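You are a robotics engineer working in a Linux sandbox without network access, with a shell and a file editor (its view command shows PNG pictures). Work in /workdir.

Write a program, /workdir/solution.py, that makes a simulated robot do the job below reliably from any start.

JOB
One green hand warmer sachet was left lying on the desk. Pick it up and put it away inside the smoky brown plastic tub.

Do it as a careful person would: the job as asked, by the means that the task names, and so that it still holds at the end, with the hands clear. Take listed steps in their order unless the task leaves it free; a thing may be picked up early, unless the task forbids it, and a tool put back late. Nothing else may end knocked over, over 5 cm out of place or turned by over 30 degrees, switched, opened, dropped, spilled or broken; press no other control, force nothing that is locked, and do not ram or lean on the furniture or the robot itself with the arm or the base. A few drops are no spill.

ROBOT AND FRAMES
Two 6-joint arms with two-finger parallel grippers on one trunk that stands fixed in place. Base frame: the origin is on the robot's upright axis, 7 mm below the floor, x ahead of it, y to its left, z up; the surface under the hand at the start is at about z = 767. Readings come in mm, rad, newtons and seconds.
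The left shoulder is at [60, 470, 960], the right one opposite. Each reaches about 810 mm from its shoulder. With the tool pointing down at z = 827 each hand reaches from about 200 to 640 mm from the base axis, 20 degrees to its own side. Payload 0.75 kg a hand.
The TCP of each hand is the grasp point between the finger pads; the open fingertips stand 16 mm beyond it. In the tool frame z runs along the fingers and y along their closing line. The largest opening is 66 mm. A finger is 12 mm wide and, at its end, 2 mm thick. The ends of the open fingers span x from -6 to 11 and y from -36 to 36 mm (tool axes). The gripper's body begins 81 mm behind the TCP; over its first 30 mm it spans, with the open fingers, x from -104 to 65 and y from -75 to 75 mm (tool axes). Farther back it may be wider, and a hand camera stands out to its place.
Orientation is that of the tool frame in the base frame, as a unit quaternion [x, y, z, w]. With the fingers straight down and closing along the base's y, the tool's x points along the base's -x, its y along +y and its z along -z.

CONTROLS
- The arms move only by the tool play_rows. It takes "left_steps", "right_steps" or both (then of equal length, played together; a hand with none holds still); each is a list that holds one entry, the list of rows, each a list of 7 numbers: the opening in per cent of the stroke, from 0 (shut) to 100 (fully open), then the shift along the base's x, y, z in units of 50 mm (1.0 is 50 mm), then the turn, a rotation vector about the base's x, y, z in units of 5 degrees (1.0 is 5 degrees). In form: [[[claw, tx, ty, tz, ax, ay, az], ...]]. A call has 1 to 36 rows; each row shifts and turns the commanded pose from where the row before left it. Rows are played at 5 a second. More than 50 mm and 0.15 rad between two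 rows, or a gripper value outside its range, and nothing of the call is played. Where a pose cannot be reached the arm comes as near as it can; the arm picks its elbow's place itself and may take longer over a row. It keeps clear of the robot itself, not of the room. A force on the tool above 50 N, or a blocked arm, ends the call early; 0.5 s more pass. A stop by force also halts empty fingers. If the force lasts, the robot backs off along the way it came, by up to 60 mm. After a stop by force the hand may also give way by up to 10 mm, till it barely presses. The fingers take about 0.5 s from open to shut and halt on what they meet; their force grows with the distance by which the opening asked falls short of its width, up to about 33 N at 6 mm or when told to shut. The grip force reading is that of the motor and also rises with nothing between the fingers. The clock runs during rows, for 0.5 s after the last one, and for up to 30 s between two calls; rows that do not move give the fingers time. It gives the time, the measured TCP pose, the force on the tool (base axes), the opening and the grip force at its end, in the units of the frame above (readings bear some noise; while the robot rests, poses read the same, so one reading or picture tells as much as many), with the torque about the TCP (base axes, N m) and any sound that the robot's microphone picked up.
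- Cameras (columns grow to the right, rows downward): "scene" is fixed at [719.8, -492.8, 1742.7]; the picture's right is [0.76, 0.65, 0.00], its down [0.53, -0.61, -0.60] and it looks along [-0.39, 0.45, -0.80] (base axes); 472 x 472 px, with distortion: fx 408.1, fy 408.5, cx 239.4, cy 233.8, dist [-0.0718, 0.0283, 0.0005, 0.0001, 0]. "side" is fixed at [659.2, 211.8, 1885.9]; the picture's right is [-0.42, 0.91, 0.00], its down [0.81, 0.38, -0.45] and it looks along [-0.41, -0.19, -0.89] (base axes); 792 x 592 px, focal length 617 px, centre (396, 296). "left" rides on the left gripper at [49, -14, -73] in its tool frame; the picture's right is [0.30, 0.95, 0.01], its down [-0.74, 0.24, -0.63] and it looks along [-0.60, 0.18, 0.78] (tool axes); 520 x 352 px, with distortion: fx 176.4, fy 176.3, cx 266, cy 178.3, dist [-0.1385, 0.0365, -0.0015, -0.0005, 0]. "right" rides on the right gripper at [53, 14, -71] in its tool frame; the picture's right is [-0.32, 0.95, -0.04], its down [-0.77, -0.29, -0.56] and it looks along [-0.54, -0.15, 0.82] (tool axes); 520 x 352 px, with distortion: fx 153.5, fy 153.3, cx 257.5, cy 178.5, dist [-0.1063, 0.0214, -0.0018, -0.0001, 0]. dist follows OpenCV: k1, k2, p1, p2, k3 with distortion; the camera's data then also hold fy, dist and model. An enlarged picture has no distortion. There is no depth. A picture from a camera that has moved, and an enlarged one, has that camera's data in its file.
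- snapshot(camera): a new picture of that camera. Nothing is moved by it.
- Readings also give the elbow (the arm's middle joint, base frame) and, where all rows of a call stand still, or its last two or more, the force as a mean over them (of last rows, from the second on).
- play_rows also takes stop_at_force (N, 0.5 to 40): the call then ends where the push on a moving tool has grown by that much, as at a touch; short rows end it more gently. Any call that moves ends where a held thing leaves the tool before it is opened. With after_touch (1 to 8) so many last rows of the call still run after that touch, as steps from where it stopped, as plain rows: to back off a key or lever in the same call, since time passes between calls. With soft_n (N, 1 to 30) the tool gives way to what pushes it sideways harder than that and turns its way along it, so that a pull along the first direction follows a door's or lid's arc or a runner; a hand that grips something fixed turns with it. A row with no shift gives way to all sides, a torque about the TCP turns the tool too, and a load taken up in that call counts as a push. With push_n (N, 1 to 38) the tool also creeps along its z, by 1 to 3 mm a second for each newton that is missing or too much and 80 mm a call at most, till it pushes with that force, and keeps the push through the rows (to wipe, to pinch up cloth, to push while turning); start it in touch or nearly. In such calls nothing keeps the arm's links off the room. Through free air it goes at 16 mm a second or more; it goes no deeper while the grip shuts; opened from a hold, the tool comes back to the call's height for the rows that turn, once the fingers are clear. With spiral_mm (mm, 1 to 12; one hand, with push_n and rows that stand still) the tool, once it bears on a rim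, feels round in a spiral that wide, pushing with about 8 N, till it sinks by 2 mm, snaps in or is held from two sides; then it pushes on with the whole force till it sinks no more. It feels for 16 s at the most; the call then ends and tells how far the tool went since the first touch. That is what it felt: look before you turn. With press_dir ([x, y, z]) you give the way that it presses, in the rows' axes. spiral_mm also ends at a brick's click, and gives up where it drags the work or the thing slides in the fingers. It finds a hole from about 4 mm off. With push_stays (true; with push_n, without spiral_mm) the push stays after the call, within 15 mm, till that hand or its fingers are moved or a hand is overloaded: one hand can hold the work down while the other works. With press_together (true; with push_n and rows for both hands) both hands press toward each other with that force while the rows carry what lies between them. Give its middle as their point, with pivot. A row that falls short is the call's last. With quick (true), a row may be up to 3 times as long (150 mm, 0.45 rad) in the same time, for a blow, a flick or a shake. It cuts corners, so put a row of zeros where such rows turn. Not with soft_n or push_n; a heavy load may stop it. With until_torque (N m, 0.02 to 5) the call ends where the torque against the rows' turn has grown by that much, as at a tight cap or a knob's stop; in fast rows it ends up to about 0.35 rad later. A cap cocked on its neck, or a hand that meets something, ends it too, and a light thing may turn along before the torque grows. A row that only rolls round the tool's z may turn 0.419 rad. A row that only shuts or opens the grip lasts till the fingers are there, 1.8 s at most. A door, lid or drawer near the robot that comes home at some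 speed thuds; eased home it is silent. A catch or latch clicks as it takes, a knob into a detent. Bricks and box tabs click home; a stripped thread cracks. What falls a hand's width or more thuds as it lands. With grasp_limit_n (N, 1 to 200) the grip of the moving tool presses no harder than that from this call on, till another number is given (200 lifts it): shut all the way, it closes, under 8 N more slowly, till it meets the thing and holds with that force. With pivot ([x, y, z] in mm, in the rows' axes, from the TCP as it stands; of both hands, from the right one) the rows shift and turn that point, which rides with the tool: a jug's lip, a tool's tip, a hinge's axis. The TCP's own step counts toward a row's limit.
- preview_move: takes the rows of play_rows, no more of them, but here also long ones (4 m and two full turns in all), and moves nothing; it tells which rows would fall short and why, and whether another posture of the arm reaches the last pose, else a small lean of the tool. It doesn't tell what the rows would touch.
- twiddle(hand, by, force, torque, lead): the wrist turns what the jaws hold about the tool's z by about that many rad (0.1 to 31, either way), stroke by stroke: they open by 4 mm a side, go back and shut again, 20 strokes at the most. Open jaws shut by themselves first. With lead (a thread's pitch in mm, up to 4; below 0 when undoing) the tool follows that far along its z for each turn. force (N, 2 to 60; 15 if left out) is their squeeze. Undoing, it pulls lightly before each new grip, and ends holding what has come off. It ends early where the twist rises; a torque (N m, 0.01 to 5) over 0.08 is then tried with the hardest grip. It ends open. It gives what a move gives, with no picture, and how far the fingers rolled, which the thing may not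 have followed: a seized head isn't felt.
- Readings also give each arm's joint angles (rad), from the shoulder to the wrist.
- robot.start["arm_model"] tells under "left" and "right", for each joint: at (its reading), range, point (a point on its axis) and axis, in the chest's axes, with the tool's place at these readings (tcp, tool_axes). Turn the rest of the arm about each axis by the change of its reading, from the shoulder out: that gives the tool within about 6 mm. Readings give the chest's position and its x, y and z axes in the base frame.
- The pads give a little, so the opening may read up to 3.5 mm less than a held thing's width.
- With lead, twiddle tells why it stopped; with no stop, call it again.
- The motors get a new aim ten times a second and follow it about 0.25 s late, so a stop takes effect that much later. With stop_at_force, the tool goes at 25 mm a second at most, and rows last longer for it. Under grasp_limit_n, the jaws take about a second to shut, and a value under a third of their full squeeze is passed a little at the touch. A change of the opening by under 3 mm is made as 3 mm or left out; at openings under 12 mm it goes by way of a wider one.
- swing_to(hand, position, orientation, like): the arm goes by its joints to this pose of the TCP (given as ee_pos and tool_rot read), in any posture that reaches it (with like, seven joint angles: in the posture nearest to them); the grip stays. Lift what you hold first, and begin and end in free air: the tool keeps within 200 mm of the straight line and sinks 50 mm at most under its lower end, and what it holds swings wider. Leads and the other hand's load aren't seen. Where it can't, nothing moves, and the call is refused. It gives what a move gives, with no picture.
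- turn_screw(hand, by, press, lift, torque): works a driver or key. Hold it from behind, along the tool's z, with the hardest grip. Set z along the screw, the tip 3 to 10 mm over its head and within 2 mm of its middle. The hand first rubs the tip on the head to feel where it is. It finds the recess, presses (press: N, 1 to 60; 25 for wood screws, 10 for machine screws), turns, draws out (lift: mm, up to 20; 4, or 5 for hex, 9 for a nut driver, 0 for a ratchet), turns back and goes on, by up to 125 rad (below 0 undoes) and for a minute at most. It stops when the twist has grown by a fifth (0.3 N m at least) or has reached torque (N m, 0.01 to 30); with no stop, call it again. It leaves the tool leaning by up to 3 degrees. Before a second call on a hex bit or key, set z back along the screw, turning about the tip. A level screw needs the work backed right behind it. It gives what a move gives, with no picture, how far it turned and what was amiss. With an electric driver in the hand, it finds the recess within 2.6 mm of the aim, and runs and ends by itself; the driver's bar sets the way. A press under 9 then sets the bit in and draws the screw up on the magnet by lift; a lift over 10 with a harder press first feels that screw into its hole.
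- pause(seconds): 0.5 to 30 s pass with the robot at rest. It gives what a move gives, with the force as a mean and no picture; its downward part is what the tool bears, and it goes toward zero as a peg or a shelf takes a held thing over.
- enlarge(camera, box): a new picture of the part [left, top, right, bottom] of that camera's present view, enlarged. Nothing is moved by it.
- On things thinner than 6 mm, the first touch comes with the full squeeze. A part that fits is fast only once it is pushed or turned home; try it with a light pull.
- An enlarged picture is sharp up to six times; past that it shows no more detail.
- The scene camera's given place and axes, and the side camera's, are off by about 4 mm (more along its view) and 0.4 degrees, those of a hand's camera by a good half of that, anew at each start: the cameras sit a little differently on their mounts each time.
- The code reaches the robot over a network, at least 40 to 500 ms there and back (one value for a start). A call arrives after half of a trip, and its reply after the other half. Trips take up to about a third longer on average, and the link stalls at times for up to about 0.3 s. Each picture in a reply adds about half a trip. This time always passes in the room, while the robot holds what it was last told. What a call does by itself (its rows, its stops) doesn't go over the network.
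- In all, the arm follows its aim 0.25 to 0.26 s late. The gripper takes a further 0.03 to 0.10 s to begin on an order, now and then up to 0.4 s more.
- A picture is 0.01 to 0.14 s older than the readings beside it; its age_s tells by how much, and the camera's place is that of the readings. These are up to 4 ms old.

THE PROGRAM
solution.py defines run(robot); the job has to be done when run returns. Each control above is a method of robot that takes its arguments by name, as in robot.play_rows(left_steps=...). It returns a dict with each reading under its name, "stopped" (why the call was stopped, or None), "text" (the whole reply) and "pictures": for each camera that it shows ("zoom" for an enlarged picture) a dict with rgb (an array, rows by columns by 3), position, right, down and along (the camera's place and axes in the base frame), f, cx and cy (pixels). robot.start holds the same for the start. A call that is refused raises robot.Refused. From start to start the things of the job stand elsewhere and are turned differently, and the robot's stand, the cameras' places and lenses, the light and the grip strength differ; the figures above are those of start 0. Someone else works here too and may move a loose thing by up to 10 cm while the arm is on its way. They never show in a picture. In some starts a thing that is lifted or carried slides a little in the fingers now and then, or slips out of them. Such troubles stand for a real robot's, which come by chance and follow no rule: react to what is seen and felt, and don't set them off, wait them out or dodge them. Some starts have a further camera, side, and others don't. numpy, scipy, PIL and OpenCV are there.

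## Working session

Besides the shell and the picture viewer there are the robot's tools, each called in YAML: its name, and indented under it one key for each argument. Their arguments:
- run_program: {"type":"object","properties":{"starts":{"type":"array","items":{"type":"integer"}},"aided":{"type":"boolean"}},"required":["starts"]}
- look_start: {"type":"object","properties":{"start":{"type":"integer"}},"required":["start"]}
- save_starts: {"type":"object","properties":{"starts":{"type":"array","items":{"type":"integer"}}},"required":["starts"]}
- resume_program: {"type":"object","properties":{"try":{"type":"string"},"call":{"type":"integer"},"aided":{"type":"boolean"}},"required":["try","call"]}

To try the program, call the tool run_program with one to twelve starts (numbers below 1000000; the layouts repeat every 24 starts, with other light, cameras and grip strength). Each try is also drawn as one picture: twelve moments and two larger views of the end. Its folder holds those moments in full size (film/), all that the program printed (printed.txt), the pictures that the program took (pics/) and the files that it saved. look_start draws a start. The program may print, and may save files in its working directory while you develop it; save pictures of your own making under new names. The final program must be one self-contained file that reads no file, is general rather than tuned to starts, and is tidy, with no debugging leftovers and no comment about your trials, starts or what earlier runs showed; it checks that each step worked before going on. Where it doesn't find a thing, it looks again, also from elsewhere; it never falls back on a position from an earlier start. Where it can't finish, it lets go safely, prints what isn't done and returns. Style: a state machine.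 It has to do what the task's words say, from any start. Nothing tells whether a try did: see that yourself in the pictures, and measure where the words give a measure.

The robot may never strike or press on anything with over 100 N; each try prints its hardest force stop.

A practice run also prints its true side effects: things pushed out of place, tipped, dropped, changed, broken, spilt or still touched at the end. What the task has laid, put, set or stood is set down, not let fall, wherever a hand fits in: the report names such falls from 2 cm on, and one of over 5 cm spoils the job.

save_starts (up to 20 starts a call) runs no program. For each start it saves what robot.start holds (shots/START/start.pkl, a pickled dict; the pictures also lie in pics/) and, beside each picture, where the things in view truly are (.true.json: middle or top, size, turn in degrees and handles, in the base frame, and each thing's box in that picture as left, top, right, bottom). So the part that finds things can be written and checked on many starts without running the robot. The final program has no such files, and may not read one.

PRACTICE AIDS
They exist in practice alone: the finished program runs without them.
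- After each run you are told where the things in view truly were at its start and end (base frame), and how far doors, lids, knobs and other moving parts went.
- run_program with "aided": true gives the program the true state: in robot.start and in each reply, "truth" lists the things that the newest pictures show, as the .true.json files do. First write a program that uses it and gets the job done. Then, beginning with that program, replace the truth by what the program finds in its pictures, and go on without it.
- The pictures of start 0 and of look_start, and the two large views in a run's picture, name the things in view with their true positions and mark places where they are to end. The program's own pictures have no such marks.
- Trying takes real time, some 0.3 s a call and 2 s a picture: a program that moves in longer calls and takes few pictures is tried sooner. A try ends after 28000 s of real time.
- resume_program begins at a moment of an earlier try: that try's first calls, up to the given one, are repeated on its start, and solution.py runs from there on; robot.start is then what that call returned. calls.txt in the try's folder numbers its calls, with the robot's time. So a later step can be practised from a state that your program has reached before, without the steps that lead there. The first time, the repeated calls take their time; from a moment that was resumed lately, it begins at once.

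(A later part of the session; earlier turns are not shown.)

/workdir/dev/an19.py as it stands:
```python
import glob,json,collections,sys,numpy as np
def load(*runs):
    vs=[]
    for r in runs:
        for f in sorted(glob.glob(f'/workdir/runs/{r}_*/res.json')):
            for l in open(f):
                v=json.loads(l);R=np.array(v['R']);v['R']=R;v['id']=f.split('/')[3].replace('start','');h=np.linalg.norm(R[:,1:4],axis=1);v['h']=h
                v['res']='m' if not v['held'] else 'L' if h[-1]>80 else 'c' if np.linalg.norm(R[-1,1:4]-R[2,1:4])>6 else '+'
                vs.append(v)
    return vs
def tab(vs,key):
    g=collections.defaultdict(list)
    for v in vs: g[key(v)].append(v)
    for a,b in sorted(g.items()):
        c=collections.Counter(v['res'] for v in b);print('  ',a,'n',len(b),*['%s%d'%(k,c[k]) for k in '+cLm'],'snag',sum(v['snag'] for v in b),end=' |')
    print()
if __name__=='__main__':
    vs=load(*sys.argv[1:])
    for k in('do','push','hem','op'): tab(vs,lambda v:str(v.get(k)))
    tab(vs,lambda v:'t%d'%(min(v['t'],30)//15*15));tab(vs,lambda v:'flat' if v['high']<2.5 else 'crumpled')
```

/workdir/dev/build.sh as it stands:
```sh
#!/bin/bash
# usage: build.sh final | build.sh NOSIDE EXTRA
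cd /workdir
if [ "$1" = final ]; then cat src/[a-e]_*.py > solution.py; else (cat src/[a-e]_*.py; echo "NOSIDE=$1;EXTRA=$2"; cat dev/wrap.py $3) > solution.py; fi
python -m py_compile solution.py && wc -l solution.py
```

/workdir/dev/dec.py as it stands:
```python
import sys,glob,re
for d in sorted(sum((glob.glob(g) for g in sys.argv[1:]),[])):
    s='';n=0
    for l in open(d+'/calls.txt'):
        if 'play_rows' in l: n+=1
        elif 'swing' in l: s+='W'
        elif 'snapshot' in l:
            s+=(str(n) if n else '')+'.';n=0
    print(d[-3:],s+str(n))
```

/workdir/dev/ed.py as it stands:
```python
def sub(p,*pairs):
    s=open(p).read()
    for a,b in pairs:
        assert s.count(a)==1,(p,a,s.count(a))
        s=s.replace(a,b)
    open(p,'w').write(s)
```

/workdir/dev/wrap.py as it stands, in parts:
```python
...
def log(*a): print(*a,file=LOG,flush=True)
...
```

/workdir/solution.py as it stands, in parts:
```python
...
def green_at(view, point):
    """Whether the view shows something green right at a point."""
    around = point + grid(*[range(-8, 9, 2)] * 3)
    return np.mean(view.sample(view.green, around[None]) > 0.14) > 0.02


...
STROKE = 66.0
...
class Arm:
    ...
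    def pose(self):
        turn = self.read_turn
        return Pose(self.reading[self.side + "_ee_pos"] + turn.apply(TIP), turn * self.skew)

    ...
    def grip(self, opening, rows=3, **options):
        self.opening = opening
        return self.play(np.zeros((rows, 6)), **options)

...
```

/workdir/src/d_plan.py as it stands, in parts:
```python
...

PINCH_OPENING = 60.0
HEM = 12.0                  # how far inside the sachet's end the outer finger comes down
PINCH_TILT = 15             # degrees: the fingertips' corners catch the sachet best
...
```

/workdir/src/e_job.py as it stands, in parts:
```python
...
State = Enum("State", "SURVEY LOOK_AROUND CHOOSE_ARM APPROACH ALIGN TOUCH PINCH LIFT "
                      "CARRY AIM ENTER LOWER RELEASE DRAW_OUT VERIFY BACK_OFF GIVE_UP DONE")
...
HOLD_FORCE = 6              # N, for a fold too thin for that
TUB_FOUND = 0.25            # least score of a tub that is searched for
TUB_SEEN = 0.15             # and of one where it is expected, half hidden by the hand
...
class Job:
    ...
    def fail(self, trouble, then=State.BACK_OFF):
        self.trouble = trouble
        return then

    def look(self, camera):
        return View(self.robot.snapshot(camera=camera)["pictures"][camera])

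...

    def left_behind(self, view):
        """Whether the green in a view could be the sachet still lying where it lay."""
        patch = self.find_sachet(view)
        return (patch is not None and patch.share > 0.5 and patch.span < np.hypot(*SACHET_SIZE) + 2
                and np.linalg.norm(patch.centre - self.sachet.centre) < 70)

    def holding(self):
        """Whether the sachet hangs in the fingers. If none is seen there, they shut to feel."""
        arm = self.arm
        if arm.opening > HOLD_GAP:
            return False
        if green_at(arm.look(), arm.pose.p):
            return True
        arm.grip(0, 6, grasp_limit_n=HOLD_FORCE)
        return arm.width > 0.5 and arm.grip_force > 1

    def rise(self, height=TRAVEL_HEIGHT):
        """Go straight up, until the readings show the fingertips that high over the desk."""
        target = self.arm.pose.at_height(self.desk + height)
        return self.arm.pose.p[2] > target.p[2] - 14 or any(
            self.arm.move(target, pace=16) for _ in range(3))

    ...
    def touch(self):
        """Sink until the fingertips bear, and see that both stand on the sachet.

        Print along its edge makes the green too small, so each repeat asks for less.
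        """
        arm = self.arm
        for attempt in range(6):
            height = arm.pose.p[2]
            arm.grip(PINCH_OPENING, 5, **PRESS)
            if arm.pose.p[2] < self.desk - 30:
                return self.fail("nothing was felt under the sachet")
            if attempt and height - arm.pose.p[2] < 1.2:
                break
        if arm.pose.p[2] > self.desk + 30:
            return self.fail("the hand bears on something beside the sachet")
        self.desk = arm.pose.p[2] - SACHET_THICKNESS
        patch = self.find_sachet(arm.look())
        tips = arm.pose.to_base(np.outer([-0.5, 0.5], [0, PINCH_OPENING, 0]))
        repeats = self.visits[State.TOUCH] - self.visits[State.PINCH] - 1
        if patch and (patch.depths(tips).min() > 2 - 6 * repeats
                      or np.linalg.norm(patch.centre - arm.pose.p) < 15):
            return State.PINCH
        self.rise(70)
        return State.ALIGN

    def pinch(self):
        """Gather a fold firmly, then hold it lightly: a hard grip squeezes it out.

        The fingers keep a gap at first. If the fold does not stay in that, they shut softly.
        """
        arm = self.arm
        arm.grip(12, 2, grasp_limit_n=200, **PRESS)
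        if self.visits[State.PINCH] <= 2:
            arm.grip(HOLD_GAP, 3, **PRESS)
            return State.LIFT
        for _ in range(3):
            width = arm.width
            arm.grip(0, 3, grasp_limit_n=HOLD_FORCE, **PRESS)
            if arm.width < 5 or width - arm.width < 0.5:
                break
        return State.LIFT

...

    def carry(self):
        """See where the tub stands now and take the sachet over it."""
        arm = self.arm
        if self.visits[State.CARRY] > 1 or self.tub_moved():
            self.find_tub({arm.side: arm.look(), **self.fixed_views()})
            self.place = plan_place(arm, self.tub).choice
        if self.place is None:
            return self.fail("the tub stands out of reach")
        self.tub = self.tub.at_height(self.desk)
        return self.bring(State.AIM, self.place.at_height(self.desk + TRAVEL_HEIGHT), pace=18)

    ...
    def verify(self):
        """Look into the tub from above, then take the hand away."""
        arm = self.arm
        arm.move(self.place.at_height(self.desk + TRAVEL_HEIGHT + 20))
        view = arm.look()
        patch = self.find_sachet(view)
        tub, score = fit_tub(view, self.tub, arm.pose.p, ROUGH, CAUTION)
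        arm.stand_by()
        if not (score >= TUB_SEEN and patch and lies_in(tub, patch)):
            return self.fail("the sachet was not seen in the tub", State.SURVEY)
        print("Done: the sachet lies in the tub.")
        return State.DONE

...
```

```bash
cd /workdir && python dev/an19.py 075 076
```

```text
   c6 n 32 +21 c8 L0 m3 snag 0 |   g8 n 32 +15 c2 L2 m13 snag 0 |   s10 n 34 +16 c15 L1 m2 snag 0 |
   16 n 48 +25 c14 L2 m7 snag 0 |   7 n 50 +27 c11 L1 m11 snag 0 |
   12 n 55 +27 c15 L2 m11 snag 0 |   29 n 43 +25 c10 L1 m7 snag 0 |
   60 n 50 +23 c14 L0 m13 snag 0 |   66 n 48 +29 c11 L3 m5 snag 0 |
   t0 n 9 +5 c1 L0 m3 snag 0 |   t15 n 34 +17 c6 L2 m9 snag 0 |   t30 n 55 +30 c18 L1 m6 snag 0 |
   crumpled n 44 +27 c11 L1 m5 snag 0 |   flat n 54 +25 c14 L2 m13 snag 0 |
```

```bash
cd /workdir && python - <<'E'
import sys;sys.path.insert(0,'dev')
from an19 import *
vs=load('075','076')
for v in vs:
    if v['do']=='c6' or v['do']=='s10' and v['res'] in 'Lm':
        R=v['R'];print(v['id'][4:],v['it'],v['do'],v['res'],'p%d h%d o%d t%d'%(v['push'],v['hem'],v['op'],v['t']),*['%.1f/%.0f'%tuple(R[i,4:6]) for i in(1,2,-1)],'hang',*v['h'][2:].round().astype(int))
s=[v for v in vs if v['do']!='g8']
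for k in('push','hem','op'): tab(s,lambda v:str(v.get(k)))
for d in('g8','c6','s10'): print(d,np.percentile([v['h'][-1]-v['h'][2] for v in vs if v['do']==d and v['res'] in '+c'],[50,75,90,100]).round(1))
E
```

```text
636 1 c6 m p7 h12 o60 t30 0.0/5 0.0/6 0.0/6 hang 93
636 5 c6 + p16 h12 o66 t0 2.0/7 2.0/6 2.0/6 hang 18 19 20 19 20
511 2 c6 c p16 h12 o60 t35 2.2/8 1.9/7 1.6/6 hang 15 17 17 19 19
511 3 s10 L p7 h12 o66 t30 2.2/13 1.6/11 0.0/1 hang 6 158
511 4 c6 c p7 h29 o60 t35 1.9/7 1.0/29 1.9/6 hang 29 30 34 38 34
602 2 c6 + p7 h29 o66 t15 6.5/7 6.5/6 2.5/4 hang 5 9 5 8 5
602 4 c6 + p7 h12 o66 t30 3.6/8 3.2/6 3.2/7 hang 5 10 5 9 6
603 2 c6 + p7 h29 o60 t5 1.1/18 1.5/18 1.5/18 hang 7 6 6 6 7
604 0 c6 + p16 h12 o66 t10 3.0/7 1.9/6 1.9/6 hang 6 8 5 8 5
604 5 c6 m p7 h12 o60 t30 7.0/6 0.0/16 0.0/16 hang 107
604 8 c6 + p16 h29 o60 t20 1.4/6 1.9/8 1.6/6 hang 11 11 10 11 10
604 10 c6 c p16 h12 o66 t30 7.0/8 1.9/8 1.9/5 hang 12 17 15 18 16
605 1 c6 c p16 h29 o66 t30 2.0/4 1.6/8 1.2/6 hang 34 34 33 34 31
609 1 c6 c p16 h29 o66 t40 5.3/4 2.0/8 2.0/7 hang 16 15 15 16 15
609 5 c6 c p16 h12 o66 t40 1.7/18 1.7/18 1.7/18 hang 21 23 26 24 30
609 6 c6 + p16 h29 o66 t40 3.9/7 2.0/5 2.2/5 hang 31 32 31 32 31
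609 9 c6 + p7 h29 o66 t45 2.0/12 2.0/11 2.0/12 hang 19 21 21 21 20
613 2 c6 + p16 h12 o60 t15 2.0/7 2.0/7 2.0/7 hang 13 6 11 6 13
613 4 c6 m p16 h12 o60 t10 6.7/6 0.0/26 0.0/26 hang 99
613 5 s10 m p7 h12 o66 t15 13.3/9 0.0/26 0.0/26 hang 101
622 2 c6 c p7 h12 o60 t40 6.9/6 6.5/5 1.2/17 hang 7 6 3 4 3
638 2 c6 + p16 h29 o60 t20 2.6/8 1.7/6 1.8/6 hang 10 15 11 14 12
638 5 c6 + p7 h12 o66 t30 2.3/7 1.6/5 1.3/5 hang 11 11 11 11 11
638 8 c6 + p16 h12 o60 t20 1.8/7 1.7/7 1.8/6 hang 11 15 12 15 12
638 11 c6 + p16 h29 o66 t35 3.5/7 2.0/7 2.0/8 hang 12 15 13 17 14
640 2 c6 + p7 h29 o60 t35 2.5/7 2.0/8 2.0/7 hang 9 7 9 8 10
640 5 c6 + p16 h29 o66 t30 7.0/8 2.0/7 2.0/7 hang 6 5 6 6 7
640 7 c6 + p16 h12 o66 t30 1.8/8 1.8/8 1.6/8 hang 9 8 10 9 13
640 9 c6 + p16 h29 o60 t30 2.0/7 2.0/5 2.0/6 hang 12 11 11 10 10
642 2 c6 + p7 h12 o60 t15 1.9/6 1.7/6 1.9/6 hang 11 11 12 11 11
642 3 c6 + p7 h12 o60 t30 4.9/7 3.6/4 2.3/4 hang 15 11 15 11 15
642 6 c6 c p7 h12 o60 t25 8.8/6 8.2/5 1.2/4 hang 19 20 25 20 25
644 0 c6 + p7 h12 o66 t15 3.7/8 1.9/7 1.9/6 hang 25 24 21 22 23
644 3 s10 m p7 h12 o60 t30 0.0/25 0.0/18 0.0/18 hang 109
644 4 c6 + p7 h29 o66 t25 1.9/14 1.9/14 1.5/14 hang 11 9 11 7 8
   16 n 34 +20 c13 L0 m1 snag 0 |   7 n 32 +17 c10 L1 m4 snag 0 |
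   12 n 41 +21 c14 L1 m5 snag 0 |   29 n 25 +16 c9 L0 m0 snag 0 |
   60 n 31 +14 c13 L0 m4 snag 0 |   66 n 35 +23 c10 L1 m1 snag 0 |
g8 [-0.4  0.1  0.7  3.6]
c6 [0.4 1.7 4.3 8.4]
s10 [ 0.6  3.   6.  10.6]
```

```bash
cd /workdir && python - <<'E'
import re,glob,sys,numpy as np,collections
pat=re.compile(r'^\s+(\d+) ([rl]) ([\d.]+) \[(.*?)\] -> \[(.*?)\] F \[(.*?)\] w (\S+) (\S+) (.*?)S (\[.*?\]|None)')
held=[];empty=[];H=[]
sys.path.insert(0,'dev')
from an19 import load
for v in load('075','076'):
    if v['do']!='g8':
        for r,h in zip(v['R'][2:],v['h'][2:]): (held if h<80 else empty).append(r[4])
for f in sorted(glob.glob('runs/0[2-6]*/log.txt')):
    st=None
    for l in open(f):
        if re.match(r'^[A-Z_]+$',l.strip()): st=l.strip()
        if 'over desk' in l and f>'runs/047': H.append(int(l.split()[-1]))
        m=pat.match(l)
        if m and st in('CARRY','AIM') and float(m[7])<4 and m[10]!='None':
            h=np.linalg.norm(np.array(eval('['+m[5]+']'))-eval(m[10]));(held if h<90 else empty).append(float(m[7]))
print(len(held),np.sort(held)[:14],len(empty),np.sort(empty)[-8:]);print(len(H),np.percentile(H,[0,25,50,75,90,100]),sorted(H)[-8:])
E
grep -B4 -i -m1 'force' runs/076_start638/log.txt | cut -c1-200
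```

```text
350 [0.6 0.7 0.8 1.  1.  1.  1.  1.1 1.1 1.1 1.1 1.1 1.1 1.1] 19 [0.  0.  0.  0.4 0.4 0.4 0.4 0.4]
54 [21.   29.25 32.   35.   46.4  63.  ] [41, 45, 47, 55, 55, 55, 58, 63]
    63 r 115.6 [0. 0. 0.] -> [613.1, -128.9, 784.0] F [7.9, 4.1, 9.9, 0.78] w 60.1 0.6  S [610.0, -136.0, 770.0] T [517.0, 51.0, 825.0]
    64 r 117.3 [0. 0. 0.] -> [614.9, -127.0, 784.0] F [4.3, 2.7, 12.8, 0.782] w 60.1 0.3  S [611.0, -135.0, 770.0] T [517.0, 51.0, 825.0]
  sachet 65 [ 616.3 -127.5  768.2] share 1.08 tips [28.9 27.4]
VARIANT {'push': 16, 'hem': 29, 'op': 60, 'tilt': 0, 'do': 'c6', 'it': 2, 'share': np.float64(0.99), 't': 20, 'high': 3.0}
    66 r 119.5 [0. 0. 0.] -> [617.7, -124.4, 784.7] F [21.8, 13.9, 2.2, 0.777] w 60.1 0.2 stopped in row 4 (right hand): the force on the tool passed its limit at 50 N (the reading S [616.0, -132.0, 7
```

```bash
cd /workdir && cp -r src dev/src_v3 && python - <<'E'
import sys;sys.path.insert(0,'dev')
from ed import sub
s=open('src/e_job.py').read()
def block(a,b): return s[s.index(a):s.index(b)]
sub('src/e_job.py',
(block('PRESS = ','TUB_FOUND'),'''TOUCH = {"push_n": 7, "press_dir": [0, 0, -1]}
PRESS = {"push_n": 14, "press_dir": [0, 0, -1]}
FOLD_GAP = 5.0              # between the fingers, when the springy fold is pressed flat
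HOLD_FORCE = 6              # N
'''),
(block('    def left_behind','    def rise'),'''    def holding(self):
        """Whether the sachet keeps the shut fingers apart; in doubt, the camera decides."""
        arm = self.arm
        if arm.opening > 0 or arm.width < 0.2:
            return False
        return arm.width > 0.8 or green_at(arm.look(), arm.pose.p)

'''),
('arm.grip(PINCH_OPENING, 5, **PRESS)','arm.grip(PINCH_OPENING, 5, **TOUCH)'),
(block('    def pinch','    def carry'),'''    def pinch(self):
        """Gather a fold and press it flat, then clamp it lightly: a hard grip squeezes it out."""
        arm = self.arm
        for opening, rows in ((PINCH_OPENING, 4), (12, 2), (FOLD_GAP, 3)):
            arm.grip(opening, rows, grasp_limit_n=200, **PRESS)
        arm.grip(0, 5, grasp_limit_n=HOLD_FORCE, **PRESS)
        return State.LIFT if self.holding() else self.missed()

    def lift(self):
        """Lift until the sachet clears the rim, and make sure that it has come along."""
        return State.CARRY if self.rise() and self.holding() else self.missed()

'''),
('''    def look(self, camera):''','''    def missed(self):
        self.missed_ends.append(self.grasp.end)
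        return self.fail("the sachet did not stay in the fingers")

    def look(self, camera):'''),
('''        print("Done: the sachet lies in the tub.")
''','''        if self.visits[State.RELEASE]:
            print("Done: the sachet lies in the tub.")
        else:
            print("The sachet lies in the tub, but it was not set down: it left the fingers early.")
'''))
sub('src/d_plan.py',('PINCH_OPENING = 60.0','PINCH_OPENING = STROKE'),('HEM = 12.0','HEM = 15.0'))
E
grep -n 'HOLD_GAP\|left_behind\|HEM' src/*.py | cut -c1-140; dev/build.sh final; awk 'length>100' solution.py; cp solution.py dev/final_077.py
```

```text
src/d_plan.py:6:HEM = 15.0                  # how far inside the sachet's end the outer finger comes down
src/d_plan.py:19:    offset = max(patch.edge(end, HEM) - PINCH_OPENING / 2, 0.0)
src/d_plan.py:57:                         - 40 * bare_share(patch, patch.centre + patch.edge(end, HEM) * end)
src/d_plan.py:63:                if cost < best.cost and patch.depths(grasp.pose.p).min() > HEM:
1007 solution.py
```

run_program:
  starts: [664]

```text
start 664: the program ran to its end; ended at 93 s after 55 calls; force stops 0; side effects: none; picture: runs/077_start664/film.png
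truly, at the start (base frame, mm): hand warmer sachet middle [648.0, -113.0, 754.0], turned 29.0 degrees; smoky brown tub middle [471.0, 46.0, 812.0], turned 57.0 degrees
truly, at the end (base frame, mm): hand warmer sachet middle [489.0, 84.0, 762.0]; smoky brown tub middle [473.0, 48.0, 812.0], turned 57.0 degrees
truly, parts that move: side unit top drawer slides from 0 (shut) to 360 (open) mm: 0 at the start, 0 to 0 on the way, 0 at the end; desk fan speed dial turns from 0 (shut) to 120 (open) degrees: 0 at the start, 0 to 0 on the way, 0 at the end; desk fan vanes turns from 0 (shut) to 180 (open) degrees: 0 at the start, 0 to 0 on the way, 0 at the end; side unit middle drawer slides from 0 (shut) to 360 (open) mm: 0 at the start, 0 to 0 on the way, 0 at the end; desk lamp switch slides from 0 (shut) to 2 (open) mm: -0 at the start, -0 to -0 on the way, -0 at the end
Done: the sachet lies in the tub.
```

run_program:
  starts: [660,661,662,663,665,666,667,668,669,670,671,688]

```text
start 660: the program ran to its end; ended at 84 s after 53 calls; force stops 0; side effects: none; picture: runs/078_start660/film.png
truly, at the start (base frame, mm): hand warmer sachet middle [401.0, -529.0, 759.0], turned 140.0 degrees; smoky brown tub middle [337.0, -221.0, 817.0], turned 23.0 degrees; lid middle [688.0, -363.0, 966.0], turned -87.0 degrees; mug middle [532.0, -391.0, 803.0], turned -159.0 degrees
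truly, at the end (base frame, mm): hand warmer sachet middle [354.0, -216.0, 766.0]; smoky brown tub middle [337.0, -221.0, 817.0], turned 23.0 degrees; mug middle [532.0, -391.0, 803.0], turned -159.0 degrees
truly, parts that move: side unit top drawer slides from 0 (shut) to 360 (open) mm: 43.3 at the start, 43.3 to 43.3 on the way, 43.3 at the end; desk fan speed dial turns from 0 (shut) to 120 (open) degrees: 0 at the start, 0 to 0 on the way, 0 at the end; desk fan vanes turns from 0 (shut) to 180 (open) degrees: 0 at the start, 0 to 0 on the way, 0 at the end; kitchen scale tare button slides from 0 (shut) to 2 (open) mm: -0 at the start, -0 to -0 on the way, -0 at the end; desk lamp switch slides from 0 (shut) to 2 (open) mm: -0 at the start, -0 to -0 on the way, -0 at the end
Done: the sachet lies in the tub.

start 661: the program ran to its end; ended at 70 s after 54 calls; force stops 0; side effects: none; picture: runs/078_start661/film.png
truly, at the start (base frame, mm): hand warmer sachet middle [551.0, -186.0, 755.0], turned -103.0 degrees; smoky brown tub middle [386.0, 12.0, 813.0], turned 136.0 degrees
truly, at the end (base frame, mm): hand warmer sachet middle [392.0, 24.0, 762.0]; smoky brown tub middle [386.0, 12.0, 813.0], turned 136.0 degrees
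truly, parts that move: side unit top drawer slides from 0 (shut) to 360 (open) mm: 0 at the start, 0 to 0 on the way, 0 at the end; desk fan speed dial turns from 0 (shut) to 120 (open) degrees: 0 at the start, 0 to 0 on the way, 0 at the end; side unit middle drawer slides from 0 (shut) to 360 (open) mm: 0 at the start, 0 to 0 on the way, 0 at the end; kitchen scale tare button slides from 0 (shut) to 2 (open) mm: -0 at the start, -0 to -0 on the way, -0 at the end
Done: the sachet lies in the tub.

start 662: the program ran to its end; ended at 106 s after 73 calls; force stops 0; side effects: none; picture: runs/078_start662/film.png
truly, at the start (base frame, mm): hand warmer sachet middle [610.0, -140.0, 767.0], turned -171.0 degrees; smoky brown tub middle [517.0, 51.0, 825.0], turned -141.0 degrees
truly, at the end (base frame, mm): hand warmer sachet middle [519.0, 51.0, 776.0]; smoky brown tub middle [517.0, 51.0, 825.0], turned -141.0 degrees
truly, parts that move: side unit top drawer slides from 0 (shut) to 360 (open) mm: 0 at the start, 0 to 0 on the way, 0 at the end; side unit middle drawer slides from 0 (shut) to 360 (open) mm: 0 at the start, 0 to 0 on the way, 0 at the end; desk fan speed dial turns from 0 (shut) to 120 (open) degrees: 0 at the start, 0 to 0 on the way, 0 at the end; desk lamp switch slides from 0 (shut) to 2 (open) mm: -0 at the start, -0 to -0 on the way, -0 at the end; desk fan vanes turns from 0 (shut) to 180 (open) degrees: 0 at the start, 0 to 0 on the way, 0 at the end
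Done: the sachet lies in the tub.

start 663: the program ran to its end; ended at 72 s after 54 calls; force stops 0; side effects: none; picture: runs/078_start663/film.png
truly, at the start (base frame, mm): hand warmer sachet middle [559.0, -177.0, 773.0], turned 160.0 degrees; smoky brown tub middle [424.0, -4.0, 830.0], turned 140.0 degrees
truly, at the end (base frame, mm): hand warmer sachet middle [413.0, 19.0, 779.0]; smoky brown tub middle [424.0, -4.0, 830.0], turned 140.0 degrees
truly, parts that move: side unit top drawer slides from 0 (shut) to 360 (open) mm: 0 at the start, 0 to 0 on the way, 0 at the end; desk fan speed dial turns from 0 (shut) to 120 (open) degrees: 0 at the start, 0 to 0 on the way, 0 at the end; side unit middle drawer slides from 0 (shut) to 360 (open) mm: 54.7 at the start, 54.7 to 54.7 on the way, 54.7 at the end
Done: the sachet lies in the tub.

start 665: the program ran to its end; ended at 106 s after 67 calls; force stops 0; side effects: none; picture: runs/078_start665/film.png
truly, at the start (base frame, mm): hand warmer sachet middle [517.0, -37.0, 758.0], turned -50.0 degrees; smoky brown tub middle [384.0, 66.0, 816.0], turned 40.0 degrees
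truly, at the end (base frame, mm): hand warmer sachet middle [388.0, 62.0, 767.0]; smoky brown tub middle [387.0, 64.0, 816.0], turned 40.0 degrees
truly, parts that move: side unit top drawer slides from 0 (shut) to 360 (open) mm: 0 at the start, 0 to 0 on the way, 0 at the end; side unit middle drawer slides from 0 (shut) to 360 (open) mm: 0 at the start, 0 to 0 on the way, 0 at the end; desk fan speed dial turns from 0 (shut) to 120 (open) degrees: 0 at the start, 0 to 0 on the way, 0 at the end; desk fan vanes turns from 0 (shut) to 180 (open) degrees: 0 at the start, 0 to 0 on the way, 0 at the end; desk lamp switch slides from 0 (shut) to 2 (open) mm: -0 at the start, -0 to -0 on the way, -0 at the end
Done: the sachet lies in the tub.

start 666: the program ran to its end; ended at 87 s after 67 calls; force stops 0; side effects: none; picture: runs/078_start666/film.png
truly, at the start (base frame, mm): hand warmer sachet middle [489.0, -120.0, 755.0], turned -37.0 degrees; smoky brown tub middle [406.0, 71.0, 813.0], turned -121.0 degrees
truly, at the end (base frame, mm): hand warmer sachet middle [424.0, 90.0, 765.0]; smoky brown tub middle [406.0, 71.0, 813.0], turned -121.0 degrees
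truly, parts that move: side unit top drawer slides from 0 (shut) to 360 (open) mm: 55 at the start, 55 to 55 on the way, 55 at the end; desk fan speed dial turns from 0 (shut) to 120 (open) degrees: 0 at the start, 0 to 0 on the way, 0 at the end; side unit middle drawer slides from 0 (shut) to 360 (open) mm: 61.4 at the start, 61.4 to 61.4 on the way, 61.4 at the end; desk fan vanes turns from 0 (shut) to 180 (open) degrees: 0 at the start, 0 to 0 on the way, 0 at the end; desk lamp switch slides from 0 (shut) to 2 (open) mm: -0 at the start, -0 to -0 on the way, -0 at the end
Done: the sachet lies in the tub.

start 667: the program ran to its end; ended at 78 s after 54 calls; force stops 0; side effects: none; picture: runs/078_start667/film.png
truly, at the start (base frame, mm): hand warmer sachet middle [579.0, -206.0, 762.0], turned -87.0 degrees; smoky brown tub middle [443.0, 48.0, 820.0], turned -139.0 degrees
truly, at the end (base frame, mm): hand warmer sachet middle [460.0, 76.0, 770.0]; smoky brown tub middle [442.0, 49.0, 820.0], turned -139.0 degrees
truly, parts that move: side unit top drawer slides from 0 (shut) to 360 (open) mm: 0 at the start, 0 to 0 on the way, 0 at the end; side unit middle drawer slides from 0 (shut) to 360 (open) mm: 0 at the start, 0 to 0 on the way, 0 at the end; desk fan speed dial turns from 0 (shut) to 120 (open) degrees: 0 at the start, 0 to 0 on the way, 0 at the end; desk lamp switch slides from 0 (shut) to 2 (open) mm: -0 at the start, -0 to -0 on the way, -0 at the end
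Done: the sachet lies in the tub.

start 668: the program ran to its end; ended at 70 s after 55 calls; force stops 0; side effects: none; picture: runs/078_start668/film.png
truly, at the start (base frame, mm): hand warmer sachet middle [524.0, -55.0, 769.0], turned -59.0 degrees; smoky brown tub middle [397.0, 123.0, 826.0], turned -135.0 degrees
truly, at the end (base frame, mm): hand warmer sachet middle [418.0, 135.0, 776.0]; smoky brown tub middle [398.0, 123.0, 826.0], turned -135.0 degrees
truly, parts that move: side unit top drawer slides from 0 (shut) to 360 (open) mm: 0 at the start, 0 to 0 on the way, 0 at the end; side unit middle drawer slides from 0 (shut) to 360 (open) mm: 32.2 at the start, 32.2 to 32.2 on the way, 32.2 at the end; desk fan speed dial turns from 0 (shut) to 120 (open) degrees: 0 at the start, 0 to 0 on the way, 0 at the end
Done: the sachet lies in the tub.

start 669: the program ran to its end; ended at 73 s after 48 calls; force stops 0; side effects: none; picture: runs/078_start669/film.png
truly, at the start (base frame, mm): hand warmer sachet middle [609.0, -107.0, 773.0], turned 59.0 degrees; smoky brown tub middle [355.0, 100.0, 830.0], turned 42.0 degrees; mug middle [644.0, 114.0, 817.0], turned -122.0 degrees; lid middle [738.0, 292.0, 979.0], turned -100.0 degrees
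truly, at the end (base frame, mm): hand warmer sachet middle [377.0, 120.0, 784.0]; smoky brown tub middle [355.0, 100.0, 830.0], turned 42.0 degrees; desk lamp middle [605.0, 392.0, 997.0], turned -38.0 degrees
truly, parts that move: side unit top drawer slides from 0 (shut) to 360 (open) mm: 0 at the start, 0 to 0 on the way, 0 at the end; desk fan speed dial turns from 0 (shut) to 120 (open) degrees: 0 at the start, 0 to 0 on the way, 0 at the end; side unit middle drawer slides from 0 (shut) to 360 (open) mm: 0 at the start, 0 to 0 on the way, 0 at the end; desk fan vanes turns from 0 (shut) to 180 (open) degrees: 0 at the start, 0 to 0 on the way, 0 at the end; desk lamp switch slides from 0 (shut) to 2 (open) mm: -0 at the start, -0 to -0 on the way, -0 at the end
Done: the sachet lies in the tub.

start 670: the program ran to its end; ended at 114 s after 68 calls; force stops 0; side effects: none; picture: runs/078_start670/film.png
truly, at the start (base frame, mm): hand warmer sachet middle [634.0, -131.0, 772.0], turned -23.0 degrees; smoky brown tub middle [478.0, 21.0, 830.0], turned 125.0 degrees
truly, at the end (base frame, mm): hand warmer sachet middle [462.0, 57.0, 782.0]; smoky brown tub middle [477.0, 20.0, 830.0], turned 124.0 degrees
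truly, parts that move: side unit top drawer slides from 0 (shut) to 360 (open) mm: 0 at the start, 0 to 0 on the way, 0 at the end; desk fan speed dial turns from 0 (shut) to 120 (open) degrees: 0 at the start, 0 to 0 on the way, 0 at the end; side unit middle drawer slides from 0 (shut) to 360 (open) mm: 0 at the start, 0 to 0 on the way, 0 at the end; desk fan vanes turns from 0 (shut) to 180 (open) degrees: 0 at the start, 0 to 0 on the way, 0 at the end
Done: the sachet lies in the tub.

start 671: the program ran to its end; ended at 89 s after 65 calls; force stops 1, the hardest at 50 N; side effects: none; picture: runs/078_start671/film.png
truly, at the start (base frame, mm): hand warmer sachet middle [599.0, -51.0, 763.0], turned 132.0 degrees; smoky brown tub middle [401.0, 91.0, 821.0], turned 51.0 degrees; lid middle [723.0, 208.0, 970.0], turned -61.0 degrees
truly, at the end (base frame, mm): hand warmer sachet middle [447.0, 150.0, 807.0]; smoky brown tub middle [404.0, 96.0, 821.0], turned 51.0 degrees
truly, parts that move: side unit top drawer slides from 0 (shut) to 360 (open) mm: 0 at the start, 0 to 0 on the way, 0 at the end; desk fan speed dial turns from 0 (shut) to 120 (open) degrees: 0 at the start, 0 to 0 on the way, 0 at the end; desk fan vanes turns from 0 (shut) to 180 (open) degrees: 0 at the start, 0 to 0 on the way, 0 at the end; desk lamp switch slides from 0 (shut) to 2 (open) mm: -0 at the start, -0 to -0 on the way, -0 at the end
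Done: the sachet lies in the tub.

start 688: the program ran to its end; ended at 76 s after 54 calls; force stops 0; side effects: none; picture: runs/078_start688/film.png
truly, at the start (base frame, mm): hand warmer sachet middle [648.0, -113.0, 754.0], turned 29.0 degrees; smoky brown tub middle [471.0, 46.0, 812.0], turned 57.0 degrees
truly, at the end (base frame, mm): hand warmer sachet middle [492.0, 72.0, 762.0]; smoky brown tub middle [476.0, 50.0, 812.0], turned 56.0 degrees
truly, parts that move: side unit top drawer slides from 0 (shut) to 360 (open) mm: 0 at the start, 0 to 0 on the way, 0 at the end; desk fan speed dial turns from 0 (shut) to 120 (open) degrees: 0 at the start, 0 to 0 on the way, 0 at the end; desk fan vanes turns from 0 (shut) to 180 (open) degrees: 0 at the start, 0 to 0 on the way, 0 at the end; side unit middle drawer slides from 0 (shut) to 360 (open) mm: 0 at the start, 0 to 0 on the way, 0 at the end; desk lamp switch slides from 0 (shut) to 2 (open) mm: -0 at the start, -0 to -0 on the way, -0 at the end
Done: the sachet lies in the tub.
```

```bash
cd /workdir && python dev/dec.py 'runs/077_*' 'runs/078_*' | sed -e 's/\.\.\.[78]\.1\.[12]\.1\.[12]\.[12]$//'
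```

```text
664 ..2...1...2.6..2...2...1..8.1.2.1.2.1
660 ..2...1...3.6..1...1...1..8.1.1.1.2.1
661 ..2...1...3.6..2...1...1..8.1.1.1.2.1
662 ..3...1...4...1...1...3.6..3...2...1..7.1.2.1.2.2
663 ..2...1...3.6..1...2...1..8.1.1.1.2.1
665 ..2...1...4...1...3.6..2...2...1..8.1.2.1.2.1
666 ..2...1...4...1...4.6..1...2...1..8.1.2.1.2.1
667 ..2...1...3.6..2...1...1..8.1.1.1.2.1
668 ..2...1...3.6..2...1...1..8.1.2.1.2.1
669 ..2..1..3.6.2..1..1.8.1.1.1.2.1
670 ..2...1...3.6..2...2...1...8.1.8.1.1.1.2.2
671 ..2...1...2.6..1...2...1..8.1.8.1.2.1.2.1
688 ..2...1...3.6..2...1...1..8.1.1.1.2.1
```

```bash
cd /workdir && cmp solution.py dev/final_077.py && wc -l solution.py && ls runs | tail -15
```

```text
1007 solution.py
076_start642
076_start644
077_start664
078_start660
078_start661
078_start662
078_start663
078_start665
078_start666
078_start667
078_start668
078_start669
078_start670
078_start671
078_start688
```

run_program:
  starts: [672,673,674,675,676,677,678,679,680,681,682,683]

```text
start 672: the program ran to its end; ended at 64 s after 42 calls; force stops 0; side effects: hand warmer sachet was let fall 4 cm into its place; picture: runs/079_start672/film.png
truly, at the start (base frame, mm): hand warmer sachet middle [446.0, -417.0, 771.0], turned 78.0 degrees; smoky brown tub middle [368.0, -215.0, 828.0], turned -160.0 degrees
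truly, at the end (base frame, mm): hand warmer sachet middle [381.0, -224.0, 778.0]; smoky brown tub middle [368.0, -215.0, 828.0], turned -160.0 degrees
truly, parts that move: side unit top drawer slides from 0 (shut) to 360 (open) mm: 0 at the start, 0 to 0 on the way, 0 at the end; desk fan speed dial turns from 0 (shut) to 120 (open) degrees: 0 at the start, 0 to 0 on the way, 0 at the end; side unit middle drawer slides from 0 (shut) to 360 (open) mm: 27.5 at the start, 27.5 to 27.5 on the way, 27.5 at the end; desk fan vanes turns from 0 (shut) to 180 (open) degrees: 0 at the start, 0 to 0 on the way, 0 at the end
The sachet lies in the tub, but it was not set down: it left the fingers early.

start 673: the program ran to its end; ended at 106 s after 71 calls; force stops 0; side effects: hand warmer sachet was let fall 3 cm into its place; picture: runs/079_start673/film.png
truly, at the start (base frame, mm): hand warmer sachet middle [606.0, -99.0, 767.0], turned 31.0 degrees; smoky brown tub middle [495.0, 87.0, 824.0], turned 33.0 degrees
truly, at the end (base frame, mm): hand warmer sachet middle [472.0, 75.0, 773.0]; smoky brown tub middle [495.0, 87.0, 824.0], turned 33.0 degrees
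truly, parts that move: side unit top drawer slides from 0 (shut) to 360 (open) mm: 64.1 at the start, 64.1 to 64.1 on the way, 64.1 at the end; ink pad lid turns from 0 (shut) to 115 (open) degrees: -0 at the start, -0 to -0 on the way, -0 at the end; side unit middle drawer slides from 0 (shut) to 360 (open) mm: 0 at the start, 0 to 0 on the way, 0 at the end; desk fan speed dial turns from 0 (shut) to 120 (open) degrees: 0 at the start, 0 to 0 on the way, 0 at the end; desk fan vanes turns from 0 (shut) to 180 (open) degrees: 0 at the start, 0 to 0 on the way, 0 at the end
Done: the sachet lies in the tub.

start 674: the program ran to its end; ended at 84 s after 67 calls; force stops 0; side effects: none; picture: runs/079_start674/film.png
truly, at the start (base frame, mm): hand warmer sachet middle [637.0, -190.0, 758.0], turned -11.0 degrees; smoky brown tub middle [397.0, 112.0, 816.0], turned -138.0 degrees
truly, at the end (base frame, mm): hand warmer sachet middle [428.0, 141.0, 767.0]; smoky brown tub middle [397.0, 112.0, 816.0], turned -138.0 degrees
truly, parts that move: side unit top drawer slides from 0 (shut) to 360 (open) mm: 0 at the start, 0 to 0 on the way, 0 at the end; desk fan speed dial turns from 0 (shut) to 120 (open) degrees: 0 at the start, 0 to 0 on the way, 0 at the end; desk fan vanes turns from 0 (shut) to 180 (open) degrees: 0 at the start, 0 to 0 on the way, 0 at the end; side unit middle drawer slides from 0 (shut) to 360 (open) mm: 36 at the start, 36 to 36 on the way, 36 at the end
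Done: the sachet lies in the tub.

start 675: the program ran to its end; ended at 73 s after 54 calls; force stops 0; side effects: none; picture: runs/079_start675/film.png
truly, at the start (base frame, mm): hand warmer sachet middle [489.0, -124.0, 761.0], turned 141.0 degrees; smoky brown tub middle [353.0, 34.0, 819.0], turned 139.0 degrees
truly, at the end (base frame, mm): hand warmer sachet middle [357.0, 26.0, 770.0]; smoky brown tub middle [353.0, 34.0, 819.0], turned 139.0 degrees
truly, parts that move: side unit top drawer slides from 0 (shut) to 360 (open) mm: 0 at the start, 0 to 0 on the way, 0 at the end; desk fan speed dial turns from 0 (shut) to 120 (open) degrees: 0 at the start, 0 to 0 on the way, 0 at the end; side unit middle drawer slides from 0 (shut) to 360 (open) mm: 0 at the start, 0 to 0 on the way, 0 at the end
Done: the sachet lies in the tub.

start 676: the program ran to its end; ended at 89 s after 66 calls; force stops 0; side effects: none; picture: runs/079_start676/film.png
truly, at the start (base frame, mm): hand warmer sachet middle [603.0, -202.0, 760.0], turned 97.0 degrees; smoky brown tub middle [432.0, -48.0, 818.0], turned -36.0 degrees
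truly, at the end (base frame, mm): hand warmer sachet middle [419.0, -42.0, 767.0]; smoky brown tub middle [432.0, -48.0, 818.0], turned -36.0 degrees
truly, parts that move: side unit top drawer slides from 0 (shut) to 360 (open) mm: 0 at the start, 0 to 0 on the way, 0 at the end; desk fan speed dial turns from 0 (shut) to 120 (open) degrees: 0 at the start, 0 to 0 on the way, 0 at the end; side unit middle drawer slides from 0 (shut) to 360 (open) mm: 0 at the start, 0 to 0 on the way, 0 at the end; desk fan vanes turns from 0 (shut) to 180 (open) degrees: 0 at the start, 0 to 0 on the way, 0 at the end
Done: the sachet lies in the tub.

start 677: the program ran to its end; ended at 69 s after 54 calls; force stops 0; side effects: none; picture: runs/079_start677/film.png
truly, at the start (base frame, mm): hand warmer sachet middle [615.0, -165.0, 772.0], turned -166.0 degrees; smoky brown tub middle [418.0, -29.0, 830.0], turned -134.0 degrees
truly, at the end (base frame, mm): hand warmer sachet middle [407.0, -23.0, 778.0]; smoky brown tub middle [418.0, -29.0, 830.0], turned -134.0 degrees
truly, parts that move: side unit top drawer slides from 0 (shut) to 360 (open) mm: 0 at the start, 0 to 0 on the way, 0 at the end; desk fan speed dial turns from 0 (shut) to 120 (open) degrees: 0 at the start, 0 to 0 on the way, 0 at the end; desk fan vanes turns from 0 (shut) to 180 (open) degrees: 0 at the start, 0 to 0 on the way, 0 at the end; side unit middle drawer slides from 0 (shut) to 360 (open) mm: 0 at the start, 0 to 0 on the way, 0 at the end
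Done: the sachet lies in the tub.

start 678: the program ran to its end; ended at 78 s after 53 calls; force stops 0; side effects: none; picture: runs/079_start678/film.png
truly, at the start (base frame, mm): hand warmer sachet middle [580.0, -242.0, 771.0], turned 160.0 degrees; smoky brown tub middle [467.0, -32.0, 828.0], turned 36.0 degrees
truly, at the end (base frame, mm): hand warmer sachet middle [448.0, -38.0, 778.0]; smoky brown tub middle [467.0, -32.0, 828.0], turned 36.0 degrees
truly, parts that move: side unit top drawer slides from 0 (shut) to 360 (open) mm: 0 at the start, 0 to 0 on the way, 0 at the end; desk fan speed dial turns from 0 (shut) to 120 (open) degrees: 0 at the start, 0 to 0 on the way, 0 at the end; desk fan vanes turns from 0 (shut) to 180 (open) degrees: 0 at the start, 0 to 0 on the way, 0 at the end; desk lamp switch slides from 0 (shut) to 2 (open) mm: -0 at the start, -0 to -0 on the way, -0 at the end
Done: the sachet lies in the tub.

start 679: the program ran to its end; ended at 99 s after 68 calls; force stops 0; side effects: none; picture: runs/079_start679/film.png
truly, at the start (base frame, mm): hand warmer sachet middle [542.0, -62.0, 762.0], turned -27.0 degrees; smoky brown tub middle [351.0, 49.0, 820.0], turned 135.0 degrees
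truly, at the end (base frame, mm): hand warmer sachet middle [361.0, 44.0, 778.0]; smoky brown tub middle [351.0, 49.0, 820.0], turned 135.0 degrees
truly, parts that move: side unit top drawer slides from 0 (shut) to 360 (open) mm: 0 at the start, 0 to 0 on the way, 0 at the end; desk fan speed dial turns from 0 (shut) to 120 (open) degrees: 0 at the start, 0 to 0 on the way, 0 at the end; side unit middle drawer slides from 0 (shut) to 360 (open) mm: 58.6 at the start, 58.6 to 58.6 on the way, 58.6 at the end; desk fan vanes turns from 0 (shut) to 180 (open) degrees: 0 at the start, 0 to 0 on the way, 0 at the end
Done: the sachet lies in the tub.

start 680: the program ran to its end; ended at 85 s after 65 calls; force stops 0; side effects: none; picture: runs/079_start680/film.png
truly, at the start (base frame, mm): hand warmer sachet middle [569.0, -98.0, 757.0], turned 134.0 degrees; smoky brown tub middle [445.0, 32.0, 815.0], turned 29.0 degrees
truly, at the end (base frame, mm): hand warmer sachet middle [464.0, 39.0, 766.0]; smoky brown tub middle [445.0, 32.0, 815.0], turned 29.0 degrees
truly, parts that move: side unit top drawer slides from 0 (shut) to 360 (open) mm: 0 at the start, 0 to 0 on the way, 0 at the end; desk fan speed dial turns from 0 (shut) to 120 (open) degrees: 0 at the start, 0 to 0 on the way, 0 at the end; side unit middle drawer slides from 0 (shut) to 360 (open) mm: 0 at the start, 0 to 0 on the way, 0 at the end; desk fan vanes turns from 0 (shut) to 180 (open) degrees: 0 at the start, 0 to 0 on the way, 0 at the end; desk lamp switch slides from 0 (shut) to 2 (open) mm: -0 at the start, -0 to -0 on the way, -0 at the end
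Done: the sachet lies in the tub.

start 681: the program ran to its end; ended at 74 s after 55 calls; force stops 0; side effects: none; picture: runs/079_start681/film.png
truly, at the start (base frame, mm): hand warmer sachet middle [579.0, -36.0, 761.0], turned -98.0 degrees; smoky brown tub middle [401.0, 149.0, 819.0], turned -141.0 degrees
truly, at the end (base frame, mm): hand warmer sachet middle [411.0, 157.0, 770.0]; smoky brown tub middle [402.0, 148.0, 819.0], turned -141.0 degrees
truly, parts that move: side unit top drawer slides from 0 (shut) to 360 (open) mm: 44 at the start, 44 to 44 on the way, 44 at the end; ink pad lid turns from 0 (shut) to 115 (open) degrees: -0 at the start, -0 to -0 on the way, -0 at the end; desk fan speed dial turns from 0 (shut) to 120 (open) degrees: 0 at the start, 0 to 0 on the way, 0 at the end; side unit middle drawer slides from 0 (shut) to 360 (open) mm: 29.8 at the start, 29.8 to 29.8 on the way, 29.8 at the end; desk fan vanes turns from 0 (shut) to 180 (open) degrees: 0 at the start, 0 to 0 on the way, 0 at the end; desk lamp switch slides from 0 (shut) to 2 (open) mm: -0 at the start, -0 to -0 on the way, -0 at the end
Done: the sachet lies in the tub.

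start 682: the program ran to its end; ended at 84 s after 65 calls; force stops 0; side effects: none; picture: runs/079_start682/film.png
truly, at the start (base frame, mm): hand warmer sachet middle [520.0, -122.0, 758.0], turned -169.0 degrees; smoky brown tub middle [446.0, 72.0, 816.0], turned -139.0 degrees
truly, at the end (base frame, mm): hand warmer sachet middle [478.0, 95.0, 765.0]; smoky brown tub middle [449.0, 74.0, 816.0], turned -139.0 degrees
truly, parts that move: side unit top drawer slides from 0 (shut) to 360 (open) mm: 0 at the start, 0 to 0 on the way, 0 at the end; desk lamp switch slides from 0 (shut) to 2 (open) mm: -0 at the start, -0 to -0 on the way, -0 at the end
Done: the sachet lies in the tub.

start 683: the program ran to its end; ended at 81 s after 65 calls; force stops 0; side effects: none; picture: runs/079_start683/film.png
truly, at the start (base frame, mm): hand warmer sachet middle [496.0, -67.0, 767.0], turned -53.0 degrees; smoky brown tub middle [415.0, 89.0, 825.0], turned 32.0 degrees
truly, at the end (base frame, mm): hand warmer sachet middle [445.0, 107.0, 774.0]; smoky brown tub middle [415.0, 89.0, 825.0], turned 32.0 degrees
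truly, parts that move: side unit top drawer slides from 0 (shut) to 360 (open) mm: 0 at the start, 0 to 0 on the way, 0 at the end; side unit middle drawer slides from 0 (shut) to 360 (open) mm: 0 at the start, 0 to 0 on the way, 0 at the end; desk fan speed dial turns from 0 (shut) to 120 (open) degrees: 0 at the start, 0 to 0 on the way, 0 at the end; desk lamp switch slides from 0 (shut) to 2 (open) mm: -0 at the start, -0 to -0 on the way, -0 at the end
Done: the sachet lies in the tub.
```

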